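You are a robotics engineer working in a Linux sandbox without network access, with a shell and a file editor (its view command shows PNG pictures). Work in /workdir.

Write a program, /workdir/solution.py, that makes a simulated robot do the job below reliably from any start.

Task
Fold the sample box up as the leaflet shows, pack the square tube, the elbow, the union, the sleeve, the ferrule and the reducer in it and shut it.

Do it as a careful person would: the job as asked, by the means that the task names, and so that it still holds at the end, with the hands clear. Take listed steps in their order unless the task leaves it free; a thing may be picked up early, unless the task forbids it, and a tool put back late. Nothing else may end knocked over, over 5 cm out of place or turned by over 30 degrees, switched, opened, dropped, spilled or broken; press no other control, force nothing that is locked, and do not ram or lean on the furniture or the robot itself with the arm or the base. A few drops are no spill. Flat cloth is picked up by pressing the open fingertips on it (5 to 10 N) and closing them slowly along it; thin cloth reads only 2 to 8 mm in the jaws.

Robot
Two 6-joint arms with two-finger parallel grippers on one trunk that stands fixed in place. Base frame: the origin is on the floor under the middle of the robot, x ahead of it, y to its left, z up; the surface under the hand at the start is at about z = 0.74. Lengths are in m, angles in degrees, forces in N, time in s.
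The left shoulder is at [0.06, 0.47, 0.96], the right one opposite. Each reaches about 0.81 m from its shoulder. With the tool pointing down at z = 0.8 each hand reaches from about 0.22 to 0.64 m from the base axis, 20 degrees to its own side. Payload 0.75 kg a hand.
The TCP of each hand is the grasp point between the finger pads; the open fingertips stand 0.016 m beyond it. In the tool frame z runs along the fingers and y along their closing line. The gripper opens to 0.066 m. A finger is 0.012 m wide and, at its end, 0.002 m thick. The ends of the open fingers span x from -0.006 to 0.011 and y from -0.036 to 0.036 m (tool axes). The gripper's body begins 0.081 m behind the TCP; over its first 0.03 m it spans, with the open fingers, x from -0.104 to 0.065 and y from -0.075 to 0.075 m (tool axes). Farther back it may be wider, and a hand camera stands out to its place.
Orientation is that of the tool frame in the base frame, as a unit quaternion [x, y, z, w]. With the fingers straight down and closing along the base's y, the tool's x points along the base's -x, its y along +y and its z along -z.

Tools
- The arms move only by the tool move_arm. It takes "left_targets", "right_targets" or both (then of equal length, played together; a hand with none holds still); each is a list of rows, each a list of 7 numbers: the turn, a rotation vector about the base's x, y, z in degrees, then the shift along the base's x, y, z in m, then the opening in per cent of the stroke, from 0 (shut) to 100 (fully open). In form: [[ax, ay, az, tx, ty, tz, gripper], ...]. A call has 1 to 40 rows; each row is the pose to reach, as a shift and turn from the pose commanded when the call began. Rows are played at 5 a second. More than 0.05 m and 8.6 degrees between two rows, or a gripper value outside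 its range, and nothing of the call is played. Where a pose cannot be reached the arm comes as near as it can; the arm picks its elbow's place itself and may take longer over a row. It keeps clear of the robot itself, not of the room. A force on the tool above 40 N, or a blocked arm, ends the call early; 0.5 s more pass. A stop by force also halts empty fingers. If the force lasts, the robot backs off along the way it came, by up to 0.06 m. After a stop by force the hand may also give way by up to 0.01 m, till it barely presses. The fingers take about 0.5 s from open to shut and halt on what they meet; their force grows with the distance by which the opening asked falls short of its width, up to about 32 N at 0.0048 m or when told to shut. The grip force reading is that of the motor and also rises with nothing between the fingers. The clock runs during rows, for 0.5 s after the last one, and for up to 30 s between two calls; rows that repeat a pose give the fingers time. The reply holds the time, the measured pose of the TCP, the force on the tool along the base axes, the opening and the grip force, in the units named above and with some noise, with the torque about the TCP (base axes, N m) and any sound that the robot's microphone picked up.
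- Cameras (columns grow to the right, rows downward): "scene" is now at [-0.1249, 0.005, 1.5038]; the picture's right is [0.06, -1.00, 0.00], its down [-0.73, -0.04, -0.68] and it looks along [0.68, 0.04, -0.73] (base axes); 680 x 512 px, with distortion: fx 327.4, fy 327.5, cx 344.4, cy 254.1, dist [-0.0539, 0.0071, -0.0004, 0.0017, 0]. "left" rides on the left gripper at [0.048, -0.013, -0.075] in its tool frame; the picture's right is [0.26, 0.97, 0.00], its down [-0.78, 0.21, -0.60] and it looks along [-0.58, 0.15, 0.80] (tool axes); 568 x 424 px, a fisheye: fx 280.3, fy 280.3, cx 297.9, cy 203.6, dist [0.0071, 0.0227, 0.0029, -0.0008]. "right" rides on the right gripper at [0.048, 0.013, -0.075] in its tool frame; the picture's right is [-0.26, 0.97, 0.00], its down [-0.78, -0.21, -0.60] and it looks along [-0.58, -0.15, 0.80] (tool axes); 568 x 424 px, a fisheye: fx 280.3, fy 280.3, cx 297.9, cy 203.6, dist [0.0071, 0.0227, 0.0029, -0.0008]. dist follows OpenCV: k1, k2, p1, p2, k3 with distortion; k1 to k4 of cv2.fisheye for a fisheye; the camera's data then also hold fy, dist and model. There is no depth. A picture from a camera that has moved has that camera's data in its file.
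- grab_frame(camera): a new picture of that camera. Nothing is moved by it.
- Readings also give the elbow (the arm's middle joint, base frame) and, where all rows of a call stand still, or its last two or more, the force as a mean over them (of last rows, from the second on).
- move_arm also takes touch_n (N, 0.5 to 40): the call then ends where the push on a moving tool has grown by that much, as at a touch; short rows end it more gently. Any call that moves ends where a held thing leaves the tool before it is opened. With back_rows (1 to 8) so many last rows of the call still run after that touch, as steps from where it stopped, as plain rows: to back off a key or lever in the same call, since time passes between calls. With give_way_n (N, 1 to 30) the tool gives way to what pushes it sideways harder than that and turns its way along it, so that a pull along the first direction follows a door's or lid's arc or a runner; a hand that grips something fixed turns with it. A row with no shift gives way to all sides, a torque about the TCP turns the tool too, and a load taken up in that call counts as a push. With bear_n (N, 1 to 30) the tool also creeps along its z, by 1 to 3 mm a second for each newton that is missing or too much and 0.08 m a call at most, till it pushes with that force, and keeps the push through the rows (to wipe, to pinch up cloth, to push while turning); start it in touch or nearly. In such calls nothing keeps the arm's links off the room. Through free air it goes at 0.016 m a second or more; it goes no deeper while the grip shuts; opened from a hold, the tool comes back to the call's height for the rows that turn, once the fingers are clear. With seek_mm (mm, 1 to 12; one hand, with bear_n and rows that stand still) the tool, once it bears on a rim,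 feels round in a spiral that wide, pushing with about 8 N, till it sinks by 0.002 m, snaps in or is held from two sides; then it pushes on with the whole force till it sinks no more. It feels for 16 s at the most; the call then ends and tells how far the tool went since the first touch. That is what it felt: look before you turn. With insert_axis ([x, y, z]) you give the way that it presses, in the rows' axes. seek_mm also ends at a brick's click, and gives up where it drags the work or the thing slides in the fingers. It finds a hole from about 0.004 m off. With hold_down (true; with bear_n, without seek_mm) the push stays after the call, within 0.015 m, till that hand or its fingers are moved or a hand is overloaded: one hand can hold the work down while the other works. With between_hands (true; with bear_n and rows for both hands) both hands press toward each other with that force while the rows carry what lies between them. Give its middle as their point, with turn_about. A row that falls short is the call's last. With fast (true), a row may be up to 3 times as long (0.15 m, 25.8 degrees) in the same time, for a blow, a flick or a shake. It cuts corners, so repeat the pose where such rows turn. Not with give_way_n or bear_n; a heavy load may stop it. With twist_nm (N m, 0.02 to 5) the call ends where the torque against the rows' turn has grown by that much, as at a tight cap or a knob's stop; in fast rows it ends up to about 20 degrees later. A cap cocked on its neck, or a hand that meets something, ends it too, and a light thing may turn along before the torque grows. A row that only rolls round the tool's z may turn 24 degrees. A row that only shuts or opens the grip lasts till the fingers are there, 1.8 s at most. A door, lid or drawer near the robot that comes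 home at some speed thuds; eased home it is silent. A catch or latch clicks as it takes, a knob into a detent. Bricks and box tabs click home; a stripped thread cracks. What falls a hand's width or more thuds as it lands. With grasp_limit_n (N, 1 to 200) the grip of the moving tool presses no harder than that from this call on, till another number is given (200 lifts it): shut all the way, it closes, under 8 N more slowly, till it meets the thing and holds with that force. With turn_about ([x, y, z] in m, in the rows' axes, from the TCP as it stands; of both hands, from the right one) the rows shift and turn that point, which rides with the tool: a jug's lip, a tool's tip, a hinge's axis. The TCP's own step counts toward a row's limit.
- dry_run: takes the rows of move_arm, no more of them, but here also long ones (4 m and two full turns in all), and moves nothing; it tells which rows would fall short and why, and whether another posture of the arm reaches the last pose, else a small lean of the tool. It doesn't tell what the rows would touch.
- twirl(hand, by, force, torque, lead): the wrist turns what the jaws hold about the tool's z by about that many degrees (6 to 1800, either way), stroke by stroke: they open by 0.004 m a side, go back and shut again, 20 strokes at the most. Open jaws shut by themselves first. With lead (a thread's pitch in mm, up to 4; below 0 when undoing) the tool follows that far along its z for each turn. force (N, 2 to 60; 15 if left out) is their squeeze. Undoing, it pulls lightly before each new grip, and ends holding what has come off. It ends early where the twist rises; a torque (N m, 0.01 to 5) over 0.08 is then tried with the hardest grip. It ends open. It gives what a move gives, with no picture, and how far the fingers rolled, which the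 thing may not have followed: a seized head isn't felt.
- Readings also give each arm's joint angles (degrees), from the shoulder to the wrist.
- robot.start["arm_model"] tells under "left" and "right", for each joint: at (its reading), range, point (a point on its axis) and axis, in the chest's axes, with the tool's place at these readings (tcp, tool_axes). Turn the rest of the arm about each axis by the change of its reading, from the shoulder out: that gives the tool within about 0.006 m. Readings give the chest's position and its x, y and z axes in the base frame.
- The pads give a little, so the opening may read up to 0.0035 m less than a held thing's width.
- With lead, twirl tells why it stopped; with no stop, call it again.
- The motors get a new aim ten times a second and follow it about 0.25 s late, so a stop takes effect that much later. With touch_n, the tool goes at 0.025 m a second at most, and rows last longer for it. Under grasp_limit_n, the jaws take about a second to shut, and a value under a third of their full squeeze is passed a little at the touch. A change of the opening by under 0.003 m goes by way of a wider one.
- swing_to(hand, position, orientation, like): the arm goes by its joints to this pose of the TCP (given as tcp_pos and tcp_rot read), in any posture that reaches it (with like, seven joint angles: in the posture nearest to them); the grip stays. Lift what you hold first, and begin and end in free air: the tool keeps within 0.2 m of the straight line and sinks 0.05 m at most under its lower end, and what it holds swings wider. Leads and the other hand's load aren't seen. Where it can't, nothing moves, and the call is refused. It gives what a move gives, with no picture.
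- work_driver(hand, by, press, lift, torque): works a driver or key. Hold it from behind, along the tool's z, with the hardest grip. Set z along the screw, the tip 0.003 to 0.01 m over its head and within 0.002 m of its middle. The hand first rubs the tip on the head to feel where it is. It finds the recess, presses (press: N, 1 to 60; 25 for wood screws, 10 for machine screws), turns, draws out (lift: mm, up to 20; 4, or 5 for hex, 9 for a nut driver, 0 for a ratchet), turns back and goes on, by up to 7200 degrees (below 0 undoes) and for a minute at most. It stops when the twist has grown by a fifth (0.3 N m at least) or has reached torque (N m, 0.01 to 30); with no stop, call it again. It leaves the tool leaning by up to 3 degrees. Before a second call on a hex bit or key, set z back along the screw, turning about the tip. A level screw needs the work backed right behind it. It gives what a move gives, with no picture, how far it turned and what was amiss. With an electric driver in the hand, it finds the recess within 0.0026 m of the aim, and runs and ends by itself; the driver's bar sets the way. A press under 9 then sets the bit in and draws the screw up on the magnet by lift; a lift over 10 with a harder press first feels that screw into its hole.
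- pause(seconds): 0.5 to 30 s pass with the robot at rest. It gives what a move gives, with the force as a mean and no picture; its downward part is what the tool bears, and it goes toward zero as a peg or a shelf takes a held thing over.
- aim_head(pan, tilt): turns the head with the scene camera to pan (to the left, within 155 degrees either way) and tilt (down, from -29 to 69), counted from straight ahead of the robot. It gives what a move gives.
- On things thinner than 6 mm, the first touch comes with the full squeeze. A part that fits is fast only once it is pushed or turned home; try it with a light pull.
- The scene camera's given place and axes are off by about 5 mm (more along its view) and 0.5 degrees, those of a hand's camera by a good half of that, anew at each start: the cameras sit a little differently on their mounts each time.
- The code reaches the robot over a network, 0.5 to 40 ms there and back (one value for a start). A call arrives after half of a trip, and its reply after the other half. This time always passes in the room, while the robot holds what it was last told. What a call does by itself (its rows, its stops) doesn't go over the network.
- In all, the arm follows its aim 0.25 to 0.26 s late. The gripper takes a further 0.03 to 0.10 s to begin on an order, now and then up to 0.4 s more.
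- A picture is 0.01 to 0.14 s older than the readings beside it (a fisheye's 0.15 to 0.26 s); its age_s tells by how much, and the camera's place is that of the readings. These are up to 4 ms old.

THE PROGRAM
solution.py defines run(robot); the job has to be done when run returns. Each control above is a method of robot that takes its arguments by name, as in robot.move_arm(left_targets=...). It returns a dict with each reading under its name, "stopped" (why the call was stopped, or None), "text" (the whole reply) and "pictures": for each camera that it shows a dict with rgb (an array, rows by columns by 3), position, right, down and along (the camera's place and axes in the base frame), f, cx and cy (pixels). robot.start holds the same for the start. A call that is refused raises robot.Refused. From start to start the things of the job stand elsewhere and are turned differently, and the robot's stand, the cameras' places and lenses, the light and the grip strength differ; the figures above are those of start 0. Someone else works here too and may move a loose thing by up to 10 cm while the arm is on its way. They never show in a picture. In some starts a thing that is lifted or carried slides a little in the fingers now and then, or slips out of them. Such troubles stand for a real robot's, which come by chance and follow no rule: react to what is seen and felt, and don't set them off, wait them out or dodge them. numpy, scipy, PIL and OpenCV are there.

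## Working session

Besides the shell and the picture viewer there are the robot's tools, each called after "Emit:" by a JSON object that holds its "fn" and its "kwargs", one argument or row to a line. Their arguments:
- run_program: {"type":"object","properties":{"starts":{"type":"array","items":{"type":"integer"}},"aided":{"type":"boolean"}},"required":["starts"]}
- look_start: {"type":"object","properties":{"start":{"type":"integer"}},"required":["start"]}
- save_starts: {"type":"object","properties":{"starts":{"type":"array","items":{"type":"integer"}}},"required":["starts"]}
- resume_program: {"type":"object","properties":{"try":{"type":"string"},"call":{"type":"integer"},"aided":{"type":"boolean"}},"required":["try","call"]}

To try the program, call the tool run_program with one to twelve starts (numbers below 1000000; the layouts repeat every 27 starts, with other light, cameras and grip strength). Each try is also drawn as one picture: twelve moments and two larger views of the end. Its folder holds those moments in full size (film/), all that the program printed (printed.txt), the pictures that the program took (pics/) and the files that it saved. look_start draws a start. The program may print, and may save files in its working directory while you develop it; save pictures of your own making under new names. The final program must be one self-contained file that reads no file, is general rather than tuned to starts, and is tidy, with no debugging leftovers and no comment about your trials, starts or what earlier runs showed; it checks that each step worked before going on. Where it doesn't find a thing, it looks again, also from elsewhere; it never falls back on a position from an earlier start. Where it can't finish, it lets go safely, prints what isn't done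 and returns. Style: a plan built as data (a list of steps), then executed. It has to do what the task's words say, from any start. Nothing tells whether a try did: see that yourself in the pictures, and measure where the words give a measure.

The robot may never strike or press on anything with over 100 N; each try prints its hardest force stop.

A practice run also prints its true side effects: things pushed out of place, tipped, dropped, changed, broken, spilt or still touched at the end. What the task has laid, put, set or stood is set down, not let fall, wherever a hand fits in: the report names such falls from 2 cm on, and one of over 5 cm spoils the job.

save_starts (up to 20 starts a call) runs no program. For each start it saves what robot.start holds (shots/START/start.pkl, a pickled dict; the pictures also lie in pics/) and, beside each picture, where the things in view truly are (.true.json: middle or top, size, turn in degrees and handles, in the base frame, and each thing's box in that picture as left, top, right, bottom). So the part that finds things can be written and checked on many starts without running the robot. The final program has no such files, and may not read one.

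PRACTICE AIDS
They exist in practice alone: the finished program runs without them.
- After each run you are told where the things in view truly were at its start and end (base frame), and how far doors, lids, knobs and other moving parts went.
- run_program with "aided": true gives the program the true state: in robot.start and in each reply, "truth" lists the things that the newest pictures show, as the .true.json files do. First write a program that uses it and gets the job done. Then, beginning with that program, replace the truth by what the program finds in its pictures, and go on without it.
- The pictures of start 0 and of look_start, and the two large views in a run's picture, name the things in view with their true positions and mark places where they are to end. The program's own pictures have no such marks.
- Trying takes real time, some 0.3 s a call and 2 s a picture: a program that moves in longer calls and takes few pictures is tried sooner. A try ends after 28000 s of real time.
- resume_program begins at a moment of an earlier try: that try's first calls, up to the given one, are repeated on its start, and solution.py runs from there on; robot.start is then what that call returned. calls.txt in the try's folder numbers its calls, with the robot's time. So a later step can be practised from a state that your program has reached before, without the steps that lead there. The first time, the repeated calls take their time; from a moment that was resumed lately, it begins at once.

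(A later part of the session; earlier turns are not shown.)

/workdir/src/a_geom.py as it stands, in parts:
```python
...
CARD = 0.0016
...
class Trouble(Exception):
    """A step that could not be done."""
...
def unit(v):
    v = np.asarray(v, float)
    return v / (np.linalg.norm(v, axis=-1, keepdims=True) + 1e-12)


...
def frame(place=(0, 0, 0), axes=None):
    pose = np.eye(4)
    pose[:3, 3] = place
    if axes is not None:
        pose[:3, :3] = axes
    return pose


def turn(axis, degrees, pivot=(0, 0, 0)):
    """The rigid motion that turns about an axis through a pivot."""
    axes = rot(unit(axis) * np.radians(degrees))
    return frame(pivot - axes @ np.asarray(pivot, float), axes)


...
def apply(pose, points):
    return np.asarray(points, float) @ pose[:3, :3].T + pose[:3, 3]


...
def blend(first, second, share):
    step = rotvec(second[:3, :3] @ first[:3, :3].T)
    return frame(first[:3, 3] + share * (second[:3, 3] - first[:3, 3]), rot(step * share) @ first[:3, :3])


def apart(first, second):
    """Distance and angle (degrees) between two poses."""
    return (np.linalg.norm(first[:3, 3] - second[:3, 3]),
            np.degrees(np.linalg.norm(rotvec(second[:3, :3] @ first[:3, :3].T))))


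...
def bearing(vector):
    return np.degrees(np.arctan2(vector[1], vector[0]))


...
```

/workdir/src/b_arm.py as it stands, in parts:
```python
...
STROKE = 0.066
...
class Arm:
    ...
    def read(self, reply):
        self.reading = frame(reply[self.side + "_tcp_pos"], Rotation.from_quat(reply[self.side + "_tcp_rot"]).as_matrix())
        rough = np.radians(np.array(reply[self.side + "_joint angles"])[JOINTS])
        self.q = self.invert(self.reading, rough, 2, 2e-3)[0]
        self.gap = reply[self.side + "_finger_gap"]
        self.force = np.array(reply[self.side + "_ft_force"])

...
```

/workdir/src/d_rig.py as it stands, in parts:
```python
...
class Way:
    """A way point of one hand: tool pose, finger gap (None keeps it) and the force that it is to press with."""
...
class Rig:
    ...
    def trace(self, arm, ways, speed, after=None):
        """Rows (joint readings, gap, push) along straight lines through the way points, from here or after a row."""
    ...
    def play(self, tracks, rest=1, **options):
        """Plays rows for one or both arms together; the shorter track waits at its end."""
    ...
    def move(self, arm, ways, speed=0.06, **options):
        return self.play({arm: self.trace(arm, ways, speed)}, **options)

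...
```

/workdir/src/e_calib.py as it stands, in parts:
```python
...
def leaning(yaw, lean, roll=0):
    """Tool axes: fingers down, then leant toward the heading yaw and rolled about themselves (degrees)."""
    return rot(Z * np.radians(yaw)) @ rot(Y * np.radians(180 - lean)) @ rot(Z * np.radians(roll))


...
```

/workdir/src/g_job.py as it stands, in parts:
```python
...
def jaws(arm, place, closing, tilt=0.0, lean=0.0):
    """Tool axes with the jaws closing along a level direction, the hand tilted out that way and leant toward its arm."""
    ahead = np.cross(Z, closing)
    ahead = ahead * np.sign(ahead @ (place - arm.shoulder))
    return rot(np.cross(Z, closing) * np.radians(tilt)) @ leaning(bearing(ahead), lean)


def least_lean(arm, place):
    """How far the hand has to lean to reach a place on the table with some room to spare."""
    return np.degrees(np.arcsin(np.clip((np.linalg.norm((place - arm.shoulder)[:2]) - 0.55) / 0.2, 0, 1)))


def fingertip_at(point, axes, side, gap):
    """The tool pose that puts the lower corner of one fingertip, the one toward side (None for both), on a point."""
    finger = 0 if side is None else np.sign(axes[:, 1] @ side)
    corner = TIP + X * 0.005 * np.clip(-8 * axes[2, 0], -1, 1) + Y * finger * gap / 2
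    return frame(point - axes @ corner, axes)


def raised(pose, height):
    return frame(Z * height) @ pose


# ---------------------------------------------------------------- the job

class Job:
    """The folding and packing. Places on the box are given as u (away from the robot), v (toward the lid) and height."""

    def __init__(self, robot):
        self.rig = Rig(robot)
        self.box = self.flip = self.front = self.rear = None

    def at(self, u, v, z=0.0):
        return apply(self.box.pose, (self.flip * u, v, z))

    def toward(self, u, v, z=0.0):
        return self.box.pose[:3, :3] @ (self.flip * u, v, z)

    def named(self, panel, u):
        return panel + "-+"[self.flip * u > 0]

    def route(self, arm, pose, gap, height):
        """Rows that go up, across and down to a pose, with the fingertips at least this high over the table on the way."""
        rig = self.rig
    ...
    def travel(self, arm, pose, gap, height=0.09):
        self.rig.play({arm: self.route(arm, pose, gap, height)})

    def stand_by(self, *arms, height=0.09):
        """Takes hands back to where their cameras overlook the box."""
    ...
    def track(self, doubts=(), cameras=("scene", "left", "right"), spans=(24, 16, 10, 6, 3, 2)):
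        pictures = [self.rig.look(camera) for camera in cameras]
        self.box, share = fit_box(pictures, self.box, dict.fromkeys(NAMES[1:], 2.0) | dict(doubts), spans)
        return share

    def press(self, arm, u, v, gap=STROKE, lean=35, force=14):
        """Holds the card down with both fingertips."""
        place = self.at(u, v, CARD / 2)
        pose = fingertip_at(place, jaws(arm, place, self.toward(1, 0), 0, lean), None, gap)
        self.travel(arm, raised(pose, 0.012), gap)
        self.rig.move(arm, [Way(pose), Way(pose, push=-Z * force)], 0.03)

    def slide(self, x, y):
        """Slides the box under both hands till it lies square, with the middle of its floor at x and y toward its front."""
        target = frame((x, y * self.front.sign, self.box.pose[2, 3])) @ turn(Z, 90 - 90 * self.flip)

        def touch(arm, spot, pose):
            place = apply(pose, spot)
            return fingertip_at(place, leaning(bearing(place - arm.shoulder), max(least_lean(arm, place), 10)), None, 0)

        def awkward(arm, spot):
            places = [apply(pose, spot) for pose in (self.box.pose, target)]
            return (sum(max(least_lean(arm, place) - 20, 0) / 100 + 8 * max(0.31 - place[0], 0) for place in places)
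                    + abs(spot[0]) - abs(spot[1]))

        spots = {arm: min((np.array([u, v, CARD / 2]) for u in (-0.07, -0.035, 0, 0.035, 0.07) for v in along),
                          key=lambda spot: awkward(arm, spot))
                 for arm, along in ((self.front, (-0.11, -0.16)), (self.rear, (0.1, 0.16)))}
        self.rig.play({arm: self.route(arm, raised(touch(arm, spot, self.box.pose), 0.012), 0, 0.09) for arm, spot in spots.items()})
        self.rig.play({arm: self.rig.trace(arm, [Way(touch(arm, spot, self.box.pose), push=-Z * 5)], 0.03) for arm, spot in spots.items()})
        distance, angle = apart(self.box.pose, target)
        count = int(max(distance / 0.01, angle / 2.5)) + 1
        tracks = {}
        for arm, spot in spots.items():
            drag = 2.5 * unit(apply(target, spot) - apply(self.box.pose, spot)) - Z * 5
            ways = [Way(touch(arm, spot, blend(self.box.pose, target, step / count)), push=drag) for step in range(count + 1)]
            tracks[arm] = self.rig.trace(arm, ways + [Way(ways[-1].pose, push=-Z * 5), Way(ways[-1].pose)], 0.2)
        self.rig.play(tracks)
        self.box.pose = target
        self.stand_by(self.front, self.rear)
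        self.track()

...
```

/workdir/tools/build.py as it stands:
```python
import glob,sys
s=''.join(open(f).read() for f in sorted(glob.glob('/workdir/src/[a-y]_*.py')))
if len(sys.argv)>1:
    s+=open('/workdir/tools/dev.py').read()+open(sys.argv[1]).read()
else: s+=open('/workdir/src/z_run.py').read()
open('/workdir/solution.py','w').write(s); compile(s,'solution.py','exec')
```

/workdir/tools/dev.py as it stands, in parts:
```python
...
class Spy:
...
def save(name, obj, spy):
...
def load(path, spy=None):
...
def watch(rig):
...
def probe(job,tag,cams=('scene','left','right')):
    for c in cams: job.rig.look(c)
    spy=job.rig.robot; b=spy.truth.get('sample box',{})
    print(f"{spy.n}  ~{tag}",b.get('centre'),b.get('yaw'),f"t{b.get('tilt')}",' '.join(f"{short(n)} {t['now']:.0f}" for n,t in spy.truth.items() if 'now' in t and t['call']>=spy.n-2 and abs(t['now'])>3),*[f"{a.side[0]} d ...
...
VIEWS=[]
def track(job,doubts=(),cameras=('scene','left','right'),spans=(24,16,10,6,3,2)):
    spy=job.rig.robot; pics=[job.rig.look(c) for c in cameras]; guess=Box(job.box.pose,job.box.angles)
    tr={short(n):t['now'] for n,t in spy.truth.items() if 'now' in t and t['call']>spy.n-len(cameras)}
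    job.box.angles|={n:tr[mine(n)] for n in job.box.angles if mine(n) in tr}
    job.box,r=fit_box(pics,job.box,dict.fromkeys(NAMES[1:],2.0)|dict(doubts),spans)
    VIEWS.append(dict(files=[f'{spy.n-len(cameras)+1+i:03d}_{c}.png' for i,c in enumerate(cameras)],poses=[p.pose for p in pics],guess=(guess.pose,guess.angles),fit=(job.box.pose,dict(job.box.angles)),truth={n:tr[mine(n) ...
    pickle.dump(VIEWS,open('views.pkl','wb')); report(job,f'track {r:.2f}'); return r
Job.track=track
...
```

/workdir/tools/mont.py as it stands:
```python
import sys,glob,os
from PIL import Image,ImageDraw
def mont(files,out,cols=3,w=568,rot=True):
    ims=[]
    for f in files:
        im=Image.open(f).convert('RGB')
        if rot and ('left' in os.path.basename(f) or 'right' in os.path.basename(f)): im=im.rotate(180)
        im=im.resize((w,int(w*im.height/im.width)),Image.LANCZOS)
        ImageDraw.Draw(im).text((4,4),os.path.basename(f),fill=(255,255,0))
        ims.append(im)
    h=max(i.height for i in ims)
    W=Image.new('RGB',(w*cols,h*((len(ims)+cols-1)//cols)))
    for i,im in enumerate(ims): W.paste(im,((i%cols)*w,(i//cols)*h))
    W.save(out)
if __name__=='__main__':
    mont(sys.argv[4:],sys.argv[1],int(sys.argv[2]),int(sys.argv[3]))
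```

```bash
cd /workdir; python3 - <<'EOF'
s=open('src/g_job.py').read()
a=s.index("    def slide(")
s=s[:a]+'''    def shove(self, target, height):
        """Presses on the card with both shut hands and carries it toward a pose."""
        def touch(arm, spot, pose):
            place = apply(pose, spot)
            return fingertip_at(place, leaning(bearing(place - arm.shoulder), max(least_lean(arm, place), 10)), None, 0)

        def awkward(arm, spot):
            places = [apply(pose, spot) for pose in (self.box.pose, target)]
            return (sum(max(least_lean(arm, place) - 20, 0) / 100 + 8 * max(0.32 - place[0], 0) for place in places)
                    + abs(spot[0]) - abs(spot[1]))

        rig, flat = self.rig, self.box.angles["inner"] < 20
        spots = {arm: min((np.array([u, v, CARD / 2]) for u in np.linspace(-1, 1, 5) * (0.065 if flat else 0.03) for v in along),
                          key=lambda spot: awkward(arm, spot))
                 for arm, along in ((self.front, (-0.11, -0.15) if flat else (-0.02,)), (self.rear, (0.11, 0.17) if flat else (0.21,)))}
        distance, angle = apart(self.box.pose, target)
        count = int(max(distance / 0.01, angle / 2.5)) + 1
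        rig.play({arm: self.route(arm, raised(touch(arm, spot, self.box.pose), 0.008), 0, height) for arm, spot in spots.items()})
        rig.play({arm: rig.trace(arm, [Way(touch(arm, spot, self.box.pose), push=-Z * 5)], 0.025) for arm, spot in spots.items()})
        tracks = {}
        for arm, spot in spots.items():
            drag = 2.5 * unit(apply(target, spot) - apply(self.box.pose, spot)) - Z * 5
            ways = [Way(touch(arm, spot, blend(self.box.pose, target, step / count)), push=drag) for step in range(count + 1)]
            end = ways[-1].pose
            tracks[arm] = rig.trace(arm, ways + [ways[-1], Way(end, push=-Z * 5), Way(end), Way(raised(end, 0.03))], 0.1)
        rig.play(tracks)
        self.box.pose = blend(self.box.pose, target, 0.85)

    def slide(self, x, y, tolerance=0.007):
        """Slides the box till it lies square, with the middle of its floor at x, and at y toward its front."""
        target = frame((x, y * self.front.sign, self.box.pose[2, 3])) @ turn(Z, 90 - 90 * self.flip)
        for attempt in range(9):
            distance, angle = apart(self.box.pose, target)
            if abs(self.box.pose[0, 3] - x) < tolerance and distance < 2 * tolerance and angle < 3.5:
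                return self.stand_by(self.front, self.rear) if attempt else None
            self.shove(blend(self.box.pose, target, min(1.15, 0.09 / distance, 18 / angle)), 0.01 if attempt else 0.09)
            self.track(spans=(40, 28, 18, 10, 6, 3, 2))
        raise Trouble("the box could not be slid into place")

    def lift_edge(self, arc, room=0.006):
        """Gets a flat panel off the table by pushing against its edge with the inside of a finger, and rising.

        The first, small lift only leaves the edge a little open, where the finger's pad takes it better.
        """
        rig, arm, width = self.rig, arc.arm, arc.width

        def beyond():
            return (arm.goal - arm.pose)[:3, 3] @ arc.out

        above = Way(raised(arc.way(0, width + room).pose, 0.008), STROKE)
        self.travel(arm, above.pose, STROKE)
        for attempt in range(7):
            rig.move(arm, [arc.way(0, width + 0.006, down=4)], 0.03)
            rig.move(arm, [arc.way(0, width, 7.5, down=4)], 0.01, rest=2)
            touch = beyond()
            rig.move(arm, [arc.way(0, width, 6, down=2), arc.way(0, width, 5), arc.way(2.5, width, 5)], 0.01)
            if attempt and beyond() < touch + 0.004:
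                rig.move(arm, [arc.way(12, width, 6, 1.5)], 0.015)
                print("lift", attempt, round(touch * 1000, 1), round(beyond() * 1000, 1))
                if beyond() < touch + 0.005:
                    return
            slipped = beyond() > touch + 0.004
            rig.move(arm, [arc.way(12, width - 0.005), above] if slipped else [arc.way(2.5, width + 0.006)], 0.04, rest=0)
        raise Trouble("an edge could not be lifted off the table")

    def fold_over(self, arc, angle, force):
        """Folds a flat panel so far over that it springs back to about upright."""
        self.lift_edge(arc)
        ways = arc.rising() + [arc.way(a, turning=2) for a in np.linspace(75, angle, 8)] + [arc.way(angle, down=force)]
        self.rig.move(arc.arm, ways, 0.035, rest=2)
        self.probe("folded", ("scene",))
        self.rig.move(arc.arm, [arc.way(a) for a in np.linspace(angle, 70, 6)], 0.06)
        self.stand_by(arc.arm)

    def fold_side(self, u):
        name, ears = self.named("side", u), [self.named(ear, u) for ear in ("front ear", "back ear")]
        self.press(self.rear, -0.025 * u, 0.0, 0.045, 38, 18)
        self.fold_over(Arc(self.front, self.at(0.101 * u, -0.052), self.toward(u, 0), 0.0543, 20), 166, 13)
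        self.box.angles |= {name: 85} | dict.fromkeys(ears, -30)
        self.track({name: 10} | dict.fromkeys(ears, 15))

    def fold_ear(self, u, v):
        """Sweeps an ear round with one finger and creases it against its side wall between both."""
        arm, name = self.front if v < 0 else self.rear, self.named("front ear" if v < 0 else "back ear", u)
        tilt = np.clip(least_lean(arm, self.at(0.135 * u, 0.1 * v)) - 12, 0, 15)
        axes, height = jaws(arm, self.at(0, 0), self.toward(1, 0), -tilt, 22 + tilt / 2), 0.03
        wall = 0.101 + height * np.cos(np.radians(self.box.angles[self.named("side", u)]))

        def way(degrees):
            cos, sin = np.cos(np.radians(degrees)), np.sin(np.radians(degrees))
            clear = np.interp(degrees, (0, 90, 130), (0.014, 0.004, 0.002))
            across = wall - 0.034 * sin + clear * cos
            gap = max(wall + 0.01 - across, 0.006)
            return Way(fingertip_at(self.at(u * across, v * (0.0722 + 0.034 * cos + clear * sin), height), axes, self.toward(-u, 0), gap), gap)

        first = min(self.box.angles[name], 60) - 22
        self.travel(arm, way(first).pose, way(first).gap)
        squeeze = fingertip_at(self.at(u * (wall + CARD / 2), v * 0.04, height), axes, self.toward(u, 0), 0.008)
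        self.rig.move(arm, [way(a) for a in np.linspace(first, 150, 11)[1:]] + [Way(squeeze, 0.008)], 0.05, rest=3)
        self.probe("squeezed")
        self.rig.move(arm, [way(a) for a in (150, 125, 100, 75)], 0.06)
        self.box.angles[name] = 90
        self.stand_by(arm)
        self.track({name: 10, self.named("side", u): 5})

    def crease_inner(self):
        self.press(self.rear, 0, 0.035, 0.02, 42, 18)
        self.fold_over(Arc(self.front, self.at(0, -0.131), self.toward(0, -1), 0.054), 174, 6)
        self.box.angles |= {"top": 43, "inner": 43}
        self.track({"front": 10, "top": 15, "inner": 15})

    def roll_front(self):
        """Stands the front wall up with one finger, while the other rolls the inner wall over the ears till it clicks."""
        arm, out = self.front, self.toward(0, -1)
        arc = Arc(arm, self.at(0, -0.0746), out, 0.058)
        self.travel(arm, raised(arc.way(0, 0.085).pose, 0.008), STROKE)
        self.rig.move(arm, [arc.way(0, 0.064, down=2), arc.way(0, 0.058, 5, down=2)], 0.025, rest=2)
        self.rig.move(arm, [arc.way(0, 0.058, 5), arc.way(10, 0.058, 5, 1)] + arc.rising() + [arc.way(a, turning=4) for a in (75, 90)], 0.03)
        self.probe("up")
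        for tilt, height, gap, inward, down in ((35, 0.046, 0.066, 5, 0), (35, 0.046, 0.046, 5, 0), (25, 0.036, 0.043, 5, 3),
                                                (12, 0.03, 0.034, 4, 5), (0, 0.024, 0.022, 2, 5), (0, 0.019, 0.01, 0, 3), (0, 0.019, 0, 0, 0)):
            pose = fingertip_at(self.at(0, -0.0754, height), jaws(arm, arc.hinge, out, tilt), out, max(gap, 0.006))
            self.rig.move(arm, [Way(pose, gap, -out * inward - Z * down)], 0.04, rest=2)
            self.probe(gap, ("scene", "right"))
        self.rig.move(arm, [Way(arm.goal, 0.025)], rest=2)
        self.stand_by(arm)
        self.box.angles |= {"front": 90, "top": 90, "inner": 90}
        self.track({"front": 10, "top": 15, "inner": 15})

    def fold_wing(self, u):
        name = self.named("wing", u)
        self.press(self.front, -0.03 * u, 0.195, 0.03, 35, 18)
        self.fold_over(Arc(self.rear, self.at(0.0975 * u, 0.232), self.toward(u, 0), 0.0465, 25), 174, 5)
        self.box.angles[name] = 94
        self.track({name: 10})

    def fold_flap(self):
        self.press(self.front, -0.03, 0.19, 0.03, 35, 18)
        self.fold_over(Arc(self.rear, self.at(0.045, 0.2705), self.toward(0, 1), 0.0465), 176, 8)
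        self.box.angles["flap"] = 95
        self.track({"flap": 10})
'''
s=s.replace('''def raised(pose, height):
    return frame(Z * height) @ pose
''','''def raised(pose, height):
    return frame(Z * height) @ pose


class Arc:
    """Way points for the finger that turns a panel of some width about its crease, from lying flat toward out."""

    def __init__(self, arm, hinge, out, width, lean=0.0):
        self.arm, self.hinge, self.out, self.width, self.lean = arm, hinge, out, width, lean

    def way(self, degrees, radius=None, press=0.0, turning=0.0, down=0.0):
        """The forces are toward the crease, square to the panel and downward."""
        along = self.out * np.cos(np.radians(degrees)) + Z * np.sin(np.radians(degrees))
        behind = self.out * np.sin(np.radians(degrees)) - Z * np.cos(np.radians(degrees))
        axes = jaws(self.arm, self.hinge, self.out, np.interp(degrees, (10, 45), (6, 14)), np.interp(degrees, (30, 100), (0, self.lean)))
        gap = np.interp(degrees, (95, 135), (STROKE, 0.025))
        point = self.hinge + along * (radius or self.width - 0.013) + behind * CARD / 2
        return Way(fingertip_at(point, axes, self.out, gap), gap, -along * press - behind * turning - Z * down)

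    def rising(self):
        """From a lifted edge on, till the finger is behind the panel."""
        return [self.way(degrees, self.width - less, press, 2) for degrees, less, press in
                ((20, 0.001, 5), (32, 0.002, 4), (45, 0.005, 2), (60, 0.013, 0))]
''')
open('src/g_job.py','w').write(s)
s=open('tools/dev.py').read()
s=s.replace("files=[f'{spy.n-len(cameras)+1+i:03d}_{c}.png' for i,c in enumerate(cameras)],poses=[p.pose for p in pics],","n=spy.n,pics=[dict(png=cv2.imencode('.png',np.ascontiguousarray(p.rgb))[1].tobytes(),pose=p.pose,focal=p.focal,centre=p.centre,dist=p.dist,fisheye=p.fisheye) for p in pics],")
s=s.replace("pickle.dump(VIEWS,open('views.pkl','wb'))","pickle.dump(VIEWS.pop(),open(f'view{spy.n:03d}.pkl','wb'))")
open('tools/dev.py','w').write(s)
EOF
cat > exp/e5.py <<'EOF'
def run(robot):
    spy=Spy(robot); job=load('/workdir/runs/027_start12/b.pkl',spy); watch(job.rig)
    job.slide(.40,.06)
    job.press(job.rear,0,.04)
    job.fold_ear(1,-1); job.fold_ear(-1,-1); save('c',job,spy)
    job.stand_by(job.rear); job.press(job.front,0,-.035,.02)
    job.fold_ear(1,1); job.fold_ear(-1,1); job.stand_by(job.front); save('d',job,spy)
    job.crease_inner(); save('e',job,spy)
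    job.roll_front(); save('f',job,spy)
EOF
python3 tools/build.py exp/e5.py
```

```text
(no output)
```

Emit:
{"fn": "resume_program", "kwargs": {
  "try": "runs/027_start12",
  "call": 93,
  "aided": true
}}

```text
start 12: the program ran to its end; ended at 271 s after 103 calls; force stops 0; side effects: sample box is still touched; picture: runs/028_start12/film.png
truly, at the start (base frame, m): sample box middle [0.409, 0.037, 0.741], turned -180.0 degrees; square tube middle [0.642, 0.426, 0.75], turned 44.0 degrees; sample box inside top [0.409, 0.036, 0.742], turned -180.0 degrees; elbow middle [0.422, 0.386, 0.752], turned -74.0 degrees; union middle [0.674, 0.343, 0.755], turned -92.0 degrees; sleeve middle [0.631, -0.371, 0.75], turned 3.0 degrees; ferrule middle [0.408, -0.326, 0.751], turned -142.0 degrees; reducer middle [0.309, -0.344, 0.755], turned -159.0 degrees; sample box inner wall middle [0.408, 0.198, 0.741], turned to -0.0 degrees (shut 90.0, open 0.0); sample box wall top middle [0.408, 0.169, 0.741], turned to -0.0 degrees (shut 90.0, open 0.0); sample box front wall middle [0.408, 0.139, 0.741], turned to -0.0 degrees (shut 90.0, open 0.0); sample box right lid wing middle [0.292, -0.167, 0.741], turned to 0.0 degrees (shut 90.0, open 0.0); sample box right front ear middle [0.281, 0.138, 0.741], turned to -0.0 degrees (shut 90.0, open 0.0); sample box right back ear middle [0.282, -0.064, 0.741], turned to 0.0 degrees (shut 90.0, open 0.0); sample box lid middle [0.41, -0.162, 0.741], turned to 0.0 degrees (shut 90.0, open 0.0); sample box back wall middle [0.41, -0.064, 0.741], turned to -0.0 degrees (shut 90.0, open 0.0)
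truly, at the end (base frame, m): sample box middle [0.391, 0.047, 0.741], turned 180.0 degrees; square tube middle [0.642, 0.426, 0.75], turned 44.0 degrees; sample box inside top [0.391, 0.046, 0.742], turned 180.0 degrees; elbow middle [0.422, 0.386, 0.752], turned -74.0 degrees; union middle [0.674, 0.343, 0.755], turned -92.0 degrees; sleeve middle [0.631, -0.371, 0.75], turned 3.0 degrees; ferrule middle [0.408, -0.326, 0.751], turned -142.0 degrees; reducer middle [0.309, -0.344, 0.755], turned -159.0 degrees; sample box back wall middle [0.39, -0.055, 0.741], turned to 0.3 degrees (shut 90.0, open 0.0); sample box left side middle [0.496, 0.046, 0.768], turned to 80.2 degrees (shut 90.0, open 0.0); sample box left back ear middle [0.495, -0.055, 0.767], turned to 1.7 degrees (shut 90.0, open 0.0); sample box right side middle [0.288, 0.048, 0.768], turned to 85.2 degrees (shut 90.0, open 0.0); sample box right back ear middle [0.287, -0.053, 0.767], turned to -0.7 degrees (shut 90.0, open 0.0); sample box inner wall middle [0.392, 0.175, 0.773], turned to 7.8 degrees (shut 90.0, open 0.0); sample box front wall middle [0.391, 0.149, 0.741], turned to 0.9 degrees (shut 90.0, open 0.0); sample box right front ear middle [0.286, 0.149, 0.767], turned to -4.5 degrees (shut 90.0, open 0.0)
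truly, parts that move: sample box inner wall turns from 90 (shut) to 0 (open) degrees: -0 at the start, -0 to 23 on the way, 7.8 at the end; sample box wall top turns from 90 (shut) to 0 (open) degrees: -0 at the start, -0.1 to 156.2 on the way, 83.8 at the end; sample box front wall turns from 90 (shut) to 0 (open) degrees: -0 at the start, -0.1 to 1.3 on the way, 0.9 at the end; sample box right lid wing turns from 90 (shut) to 0 (open) degrees: 0 at the start, 0 to 0.2 on the way, 0.2 at the end; sample box right front ear turns from 90 (shut) to 0 (open) degrees: -0 at the start, -62.8 to 1.2 on the way, -4.5 at the end; sample box right back ear turns from 90 (shut) to 0 (open) degrees: 0 at the start, -32 to 0.1 on the way, -0.7 at the end; sample box lid turns from 90 (shut) to 0 (open) degrees: 0 at the start, -0.3 to 0.1 on the way, -0.3 at the end; sample box back wall turns from 90 (shut) to 0 (open) degrees: -0 at the start, -0.1 to 0.3 on the way, 0.3 at the end
 397 51 179 t0 | Rside 83/85 Rbe -31/-32 Lside 81/80 Lfe 89 Lbe -16/-15
== saved c after call 122 t=163.2
130  ~squeezed [0.392, 0.047, 0.741] 180.0 t0 Rside 85 Lside 110 l d[1, 3, 0] F[4, -6, 18] g20 r d[2, -1, 1] F[-13, -13, 3] g8
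135 track 0.83: box 391 50 -179.5 / 392 48 180 t0 | Rside 85/85 Rbe -31 Lside 81/81 Lbe 84
140  ~squeezed [0.393, 0.049, 0.741] -180.0 t0 Rfe -5 Rside 109 Lside 80 l d[1, 4, 0] F[1, -3, 20] g20 r d[0, -1, 0] F[-7, -12, 2] g8
145 track 0.79: box 391 51 -179.2 / 393 49 -180 t0 | Rside 86/86 Rfe -5/-5 Rbe 80 Lside 81/80 Lbe 84
== saved d after call 146 t=203.5
lift 1 0.9 2.8
159  ~folded [0.391, 0.048, 0.741] 180.0 t0 inner 23 top 156 Rfe -5 Rside 85 Lside 80 l d[-3, 1, -2] F[4, -4, 8] g25 r d[1, -5, 1] F[1, 2, 25] g20
164 track 0.78: box 389 50 -179.6 / 391 48 180 t0 | front 4/1 top 64 inner 13/8 Rside 85/85 Rfe -3/-4 Lside 81/80
== saved e after call 164 t=238.5
170  ~up [0.391, 0.047, 0.741] 180.0 t0 inner 8 top 84 Rside 85 Lside 80 l d[-3, -9, 2] F[-9, 10, 2] g66 r d[1, -6, 1] F[0, 0, 25] g20
173  ~0.066 [0.391, 0.047, 0.741] 180.0 t0 inner 8 top 84 Rfe -4 Rside 85 Lside 80 l d[-3, -8, 4] F[9, -8, -6] g66 r d[1, -6, 1] F[0, 1, 25] g20
176  ~0.046 [0.391, 0.047, 0.741] 180.0 t0 inner 8 top 84 Rfe -4 Rside 85 Lside 80 l d[-4, -7, 4] F[3, -1, 3] g46 r d[1, -6, 1] F[-1, 0, 26] g20
179  ~0.043 [0.391, 0.047, 0.741] 180.0 t0 inner 8 top 84 Rfe -4 Rside 85 Lside 80 l d[-4, -7, 0] F[-8, 8, 2] g44 r d[1, -6, 1] F[0, 1, 25] g20
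182  ~0.034 [0.391, 0.047, 0.741] 180.0 t0 inner 8 top 84 Rfe -4 Rside 85 Lside 80 l d[-6, -5, -3] F[-8, 9, 2] g34 r d[1, -6, 1] F[-1, 1, 25] g20
   ! 183 left ['hands 0.009'] ['run', 'roll_front', 'move']
185  ~0.022 [0.391, 0.047, 0.741] 180.0 t0 inner 8 top 84 Rfe -4 Rside 85 Lside 80 l d[-5, -2, -4] F[-8, 10, 4] g22 r d[1, -6, 1] F[-1, 1, 25] g20
   ! 186 left ['hands 0.014'] ['run', 'roll_front', 'move']
188  ~0.01 [0.391, 0.047, 0.741] 180.0 t0 inner 8 top 84 Rfe -4 Rside 85 Lside 80 l d[-2, 2, -3] F[10, -11, -6] g10 r d[1, -6, 1] F[-1, 0, 26] g20
   ! 189 left ['hands 0.016'] ['run', 'roll_front', 'move']
191  ~0 [0.391, 0.047, 0.741] 180.0 t0 inner 8 top 84 Rfe -4 Rside 85 Lside 80 l d[0, 1, 0] F[8, -10, -6] g0 r d[1, -6, 1] F[0, 1, 26] g20
   ! 192 left ['hands 0.016'] ['run', 'roll_front', 'move']
   ! 193 left ['hands 0.017'] ['run', 'roll_front', 'stand_by']
196 track 0.89: box 389 49 -179.6 / 391 47 180 t0 | top 69 inner 24/8 Rside 85/85 Rfe -3/-4 Lside 80/80 Lfe -4
== saved f after call 196 t=270.4
```

```bash
cd /workdir; head -12 runs/028_start12/printed.txt | cut -c1-200; ls runs/028_start12/pics/*.png | xargs -n1 basename | tr '\n' ' '
```

```text
99 track 0.87: box 395 56 -179.3 / 397 54 -180 t0 | Rside 83 Rfe -30 Rbe -32 Lside 81 Lfe -16/-16 Lbe -16/-16
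107  ~squeezed [0.396, 0.053, 0.741] -180.0 t0 Lbe -15 Rbe -32 Rside 84 Lside 105 l d[1, 2, 0] F[-13, 10, 2] g9 r d[-2, -2, 1] F[5, 7, 20] g66
112 track 0.85: box 394 55 -179.1 / 396 53 -180 t0 | Rside 83/84 Rfe -29/-30 Rbe -31/-32 Lside 81/80 Lfe 88 Lbe -16/-15
117  ~squeezed [0.397, 0.051, 0.741] 179.0 t0 Lbe -15 Rbe -32 Rside 106 Lside 80 l d[-2, 1, 0] F[-6, 8, 3] g8 r d[-2, -4, 0] F[4, 2, 21] g66
122 track 0.85: box 396 53 -179.9 / 397 51 179 t0 | Rside 83/85 Rbe -31/-32 Lside 81/80 Lfe 89 Lbe -16/-15
== saved c after call 122 t=163.2
130  ~squeezed [0.392, 0.047, 0.741] 180.0 t0 Rside 85 Lside 110 l d[1, 3, 0] F[4, -6, 18] g20 r d[2, -1, 1] F[-13, -13, 3] g8
135 track 0.83: box 391 50 -179.5 / 392 48 180 t0 | Rside 85/85 Rbe -31 Lside 81/81 Lbe 84
140  ~squeezed [0.393, 0.049, 0.741] -180.0 t0 Rfe -5 Rside 109 Lside 80 l d[1, 4, 0] F[1, -3, 20] g20 r d[0, -1, 0] F[-7, -12, 2] g8
145 track 0.79: box 391 51 -179.2 / 393 49 -180 t0 | Rside 86/86 Rfe -5/-5 Rbe 80 Lside 81/80 Lbe 84
== saved d after call 146 t=203.5
lift 1 0.9 2.8
113_right.png 118_scene.png 119_left.png 120_right.png 128_scene.png 129_left.png 130_right.png 133_scene.png 134_left.png 135_right.png 139_scene.png 140_left.png 141_right.png 144_scene.png 145_left.png 146_right.png 153_scene.png 154_left.png 155_right.png 158_scene.png 159_left.png 160_right.png 163_scene.png 164_left.png 165_right.png 168_scene.png 169_left.png 170_right.png 186_scene.png 189_scene.png 190_left.png 191_right.png 196_scene.png 197_left.png 198_right.png 200_scene.png 201_right.png 203_scene.png 204_right.png 206_scene.png 207_right.png 209_scene.png 210_right.png 212_scene.png 213_right.png 215_scene.png 216_right.png 218_scene.png 219_right.png 222_scene.png 223_left.png 224_right.png 
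```

```bash
cd /workdir/runs/028_start12/pics; python3 /workdir/tools/mont.py /tmp/m.png 3 480 119_left.png 129_left.png 130_right.png 134_left.png 140_left.png 223_left.png
```

```text
(no output)
```

View /tmp/m.png

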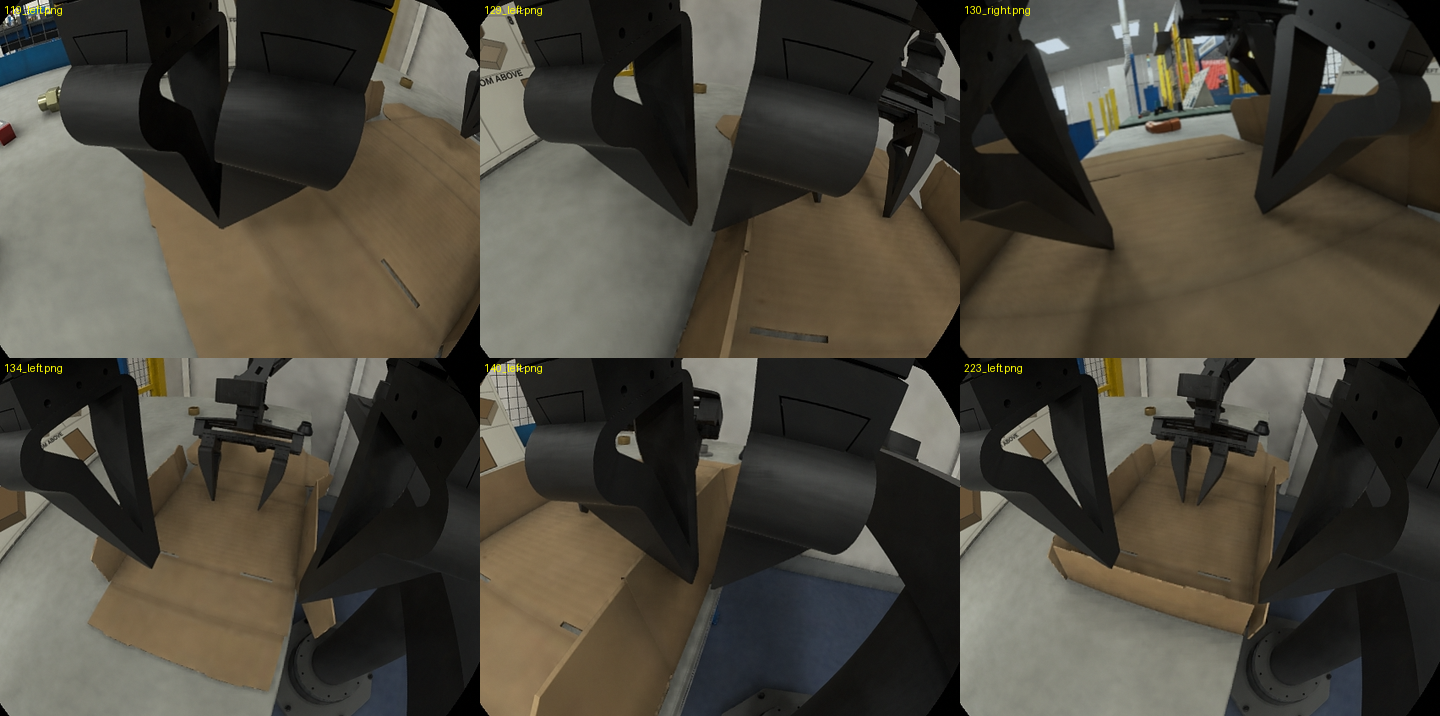

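```bash
cd /workdir; python3 - <<'EOF'
s=open('src/g_job.py').read()
s=s.replace('''    def fold_ear(self, u, v):
        """Sweeps an ear round with one finger and creases it against its side wall between both."""
        arm, name = self.front if v < 0 else self.rear, self.named("front ear" if v < 0 else "back ear", u)
        tilt = np.clip(least_lean(arm, self.at(0.135 * u, 0.1 * v)) - 12, 0, 15)
        axes, height = jaws(arm, self.at(0, 0), self.toward(1, 0), -tilt, 22 + tilt / 2), 0.03
        wall = 0.101 + height * np.cos(np.radians(self.box.angles[self.named("side", u)]))
''','''    def hold_side(self, arm, u, v):
        """Pinches a side wall from above and holds it just short of upright."""
        place = self.at(0.1035 * u, v, 0.034)
        pose = fingertip_at(place, jaws(arm, place, self.toward(u, 0), 4, 38), None, 0)
        self.travel(arm, pose, 0.034)
        self.rig.move(arm, [Way(pose, 0.008), Way(pose, 0), Way(pose, 0, -Z * 2)], rest=3)

    def let_go(self, arm):
        self.rig.move(arm, [Way(arm.goal), Way(arm.goal, 0.03)], rest=2)

    def fold_ear(self, u, v):
        """Sweeps an ear round with one finger and creases it against its side wall between both."""
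        arm, other = (self.front, self.rear) if v < 0 else (self.rear, self.front)
        name = self.named("front ear" if v < 0 else "back ear", u)
        self.hold_side(other, u, 0.055 if v < 0 else -0.036)
        tilt = np.clip(least_lean(arm, self.at(0.135 * u, 0.1 * v)) - 10, 0, 10)
        axes, height, wall = jaws(arm, self.at(0, 0), self.toward(1, 0), -tilt, 27), 0.027, 0.103
''')
s=s.replace('''        self.box.angles[name] = 90
        self.stand_by(arm)
''','''        self.box.angles[name] = 90
        self.let_go(other)
        self.stand_by(arm, other)
''')
s=s.replace("u * (wall + CARD / 2), v * 0.04, height","u * (wall + CARD / 2), v * 0.044, height")
s=s.replace('''        self.box.angles |= {"top": 43, "inner": 43}''','''        self.box.angles |= {"top": 84, "inner": 8}''')
a=s.index("        arc = Arc(arm, self.at(0, -0.0746), out, 0.058)"); b=s.index('        self.probe("up")')
s=s[:a]+'''        arc = Arc(arm, self.at(0, -0.0746), out, 0.055)

        def grip(degrees):
            corner = self.at(0, -0.0746 - 0.0542 * np.cos(np.radians(degrees)), 0.0542 * np.sin(np.radians(degrees)))
            axes = jaws(arm, corner, out, -degrees / 6)
            return fingertip_at(corner - 0.03 * axes[:, 2], axes, None, 0)

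        self.travel(arm, grip(0), 0.04)
        self.rig.move(arm, [Way(grip(0), 0.008), Way(grip(0), 0)], rest=3)
        self.rig.move(arm, [Way(grip(a), 0, Z * 2) for a in (15, 30, 45)] + [Way(grip(25), 0)], 0.04)
        self.probe("pulled")
        self.rig.move(arm, [Way(arm.goal, STROKE), arc.way(5, 0.08), arc.way(8, 0.056)], 0.05)
        self.probe("under")
        self.rig.move(arm, [arc.way(a, r, 0, 3) for a, r in ((25, 0.052), (45, 0.048), (60, 0.042), (75, 0.042), (90, 0.042))], 0.03)
'''+s[b:]
open('src/g_job.py','w').write(s)
EOF
cat > exp/e5.py <<'EOF'
def run(robot):
    spy=Spy(robot); job=load('/workdir/runs/027_start12/b.pkl',spy); watch(job.rig)
    job.slide(.405,.02)
    job.fold_ear(1,-1); job.fold_ear(-1,-1); save('c',job,spy)
    job.fold_ear(1,1); job.fold_ear(-1,1); save('d',job,spy)
EOF
python3 tools/build.py exp/e5.py
```

```text
(no output)
```

Emit:
{"fn": "resume_program", "kwargs": {
  "try": "runs/027_start12",
  "call": 93,
  "aided": true
}}

```text
start 12: the program ran to its end; ended at 218 s after 59 calls; force stops 0; side effects: none; picture: runs/029_start12/film.png
truly, at the start (base frame, m): sample box middle [0.409, 0.037, 0.741], turned -180.0 degrees; square tube middle [0.642, 0.426, 0.75], turned 44.0 degrees; sample box inside top [0.409, 0.036, 0.742], turned -180.0 degrees; elbow middle [0.422, 0.386, 0.752], turned -74.0 degrees; union middle [0.674, 0.343, 0.755], turned -92.0 degrees; sleeve middle [0.631, -0.371, 0.75], turned 3.0 degrees; ferrule middle [0.408, -0.326, 0.751], turned -142.0 degrees; reducer middle [0.309, -0.344, 0.755], turned -159.0 degrees; sample box inner wall middle [0.408, 0.198, 0.741], turned to -0.0 degrees (shut 90.0, open 0.0); sample box wall top middle [0.408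, 0.169, 0.741], turned to -0.0 degrees (shut 90.0, open 0.0); sample box front wall middle [0.408, 0.139, 0.741], turned to -0.0 degrees (shut 90.0, open 0.0); sample box right lid wing middle [0.292, -0.167, 0.741], turned to 0.0 degrees (shut 90.0, open 0.0); sample box right front ear middle [0.281, 0.138, 0.741], turned to -0.0 degrees (shut 90.0, open 0.0); sample box right back ear middle [0.282, -0.064, 0.741], turned to 0.0 degrees (shut 90.0, open 0.0); sample box lid middle [0.41, -0.162, 0.741], turned to 0.0 degrees (shut 90.0, open 0.0); sample box back wall middle [0.41, -0.064, 0.741], turned to -0.0 degrees (shut 90.0, open 0.0)
truly, at the end (base frame, m): sample box middle [0.402, 0.015, 0.741], turned 180.0 degrees; square tube middle [0.642, 0.426, 0.75], turned 44.0 degrees; sample box inside top [0.402, 0.013, 0.742], turned 180.0 degrees; elbow middle [0.422, 0.386, 0.752], turned -74.0 degrees; union middle [0.674, 0.343, 0.755], turned -92.0 degrees; sleeve middle [0.631, -0.371, 0.75], turned 3.0 degrees; ferrule middle [0.405, -0.337, 0.751], turned -126.0 degrees; reducer middle [0.309, -0.344, 0.755], turned -159.0 degrees; sample box right front ear middle [0.329, 0.087, 0.77], turned to 90.9 degrees (shut 90.0, open 0.0); sample box inner wall middle [0.403, 0.175, 0.741], turned to 0.0 degrees (shut 90.0, open 0.0); sample box lid middle [0.401, -0.185, 0.741], turned to 0.1 degrees (shut 90.0, open 0.0); sample box wall top middle [0.403, 0.146, 0.741], turned to -0.0 degrees (shut 90.0, open 0.0); sample box right lid wing middle [0.282, -0.188, 0.741], turned to 0.2 degrees (shut 90.0, open 0.0); sample box front wall middle [0.403, 0.116, 0.741], turned to 0.3 degrees (shut 90.0, open 0.0); sample box right back ear middle [0.327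, -0.056, 0.77], turned to 91.4 degrees (shut 90.0, open 0.0); sample box back wall middle [0.401, -0.087, 0.741], turned to -0.1 degrees (shut 90.0, open 0.0)
truly, parts that move: sample box inner wall turns from 90 (shut) to 0 (open) degrees: -0 at the start, -0 to 0.1 on the way, 0 at the end; sample box wall top turns from 90 (shut) to 0 (open) degrees: -0 at the start, -0.1 to -0 on the way, -0 at the end; sample box front wall turns from 90 (shut) to 0 (open) degrees: -0 at the start, -0 to 0.3 on the way, 0.3 at the end; sample box right lid wing turns from 90 (shut) to 0 (open) degrees: 0 at the start, 0 to 0.2 on the way, 0.2 at the end; sample box right front ear turns from 90 (shut) to 0 (open) degrees: -0 at the start, -30 to 172 on the way, 90.9 at the end; sample box right back ear turns from 90 (shut) to 0 (open) degrees: 0 at the start, -32 to 172 on the way, 91.4 at the end; sample box lid turns from 90 (shut) to 0 (open) degrees: 0 at the start, -0.2 to 0.1 on the way, 0.1 at the end; sample box back wall turns from 90 (shut) to 0 (open) degrees: -0 at the start, -0.1 to 0.1 on the way, -0.1 at the end
99 track 0.88: box 399 14 -179.7 / 400 12 180 t0 | Rside 82 Rfe -30 Rbe -32 Lside 82 Lfe -16/-16 Lbe -16/-16
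107  ~squeezed [0.399, 0.011, 0.741] 180.0 t0 Lfe 172 Lbe -16 Lside 85 l d[1, 3, -1] F[-12, 10, 3] g9 r d[-2, -1, -4] F[4, 3, 6] g1
113 track 0.90: box 398 13 -179.6 / 399 11 180 t0 | Rside 84 Rfe -29/-30 Rbe -32/-32 Lside 82 Lfe 93 Lbe -16
120  ~squeezed [0.401, 0.008, 0.741] 179.0 t0 Rfe 172 Rbe -13 Rside 86 l d[0, 0, 0] F[8, -7, -6] g7 r d[0, -2, -2] F[1, 0, 6] g1
126 track 0.89: box 398 15 -179.6 / 399 12 180 t0 | Rside 86 Rfe 92/91 Rbe -23/-22 Lside 82 Lfe 93 Lbe -16
== saved c after call 126 t=174.3
   ! 130 right ['hands 0.011'] ['run', 'fold_ear', 'move']
133  ~squeezed [0.4, 0.014, 0.741] 179.0 t0 Lfe 91 Lbe 172 Lside 86 l d[0, 2, -5] F[2, 0, 5] g1 r d[2, -3, 0] F[0, -2, 5] g8
   ! 134 right ['hands 0.011'] ['run', 'fold_ear', 'move']
139 track 0.87: box 399 16 179.9 / 400 14 179 t0 | Rside 86 Rfe 91/91 Rbe -23/-23 Lside 83 Lfe 93 Lbe 91
   ! 143 right ['hands 0.011'] ['run', 'fold_ear', 'move']
146  ~squeezed [0.403, 0.017, 0.741] -180.0 t0 Rfe 91 Rbe 172 Rside 86 l d[1, 2, -1] F[0, 1, 7] g1 r d[1, -1, 1] F[8, 8, -5] g7
   ! 147 right ['hands 0.011'] ['run', 'fold_ear', 'move']
152 track 0.86: box 401 17 -179.8 / 402 15 180 t0 | Rside 86 Rfe 92/91 Rbe 90/91 Lside 83 Lfe 92 Lbe 91
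== saved d after call 152 t=217.4
```

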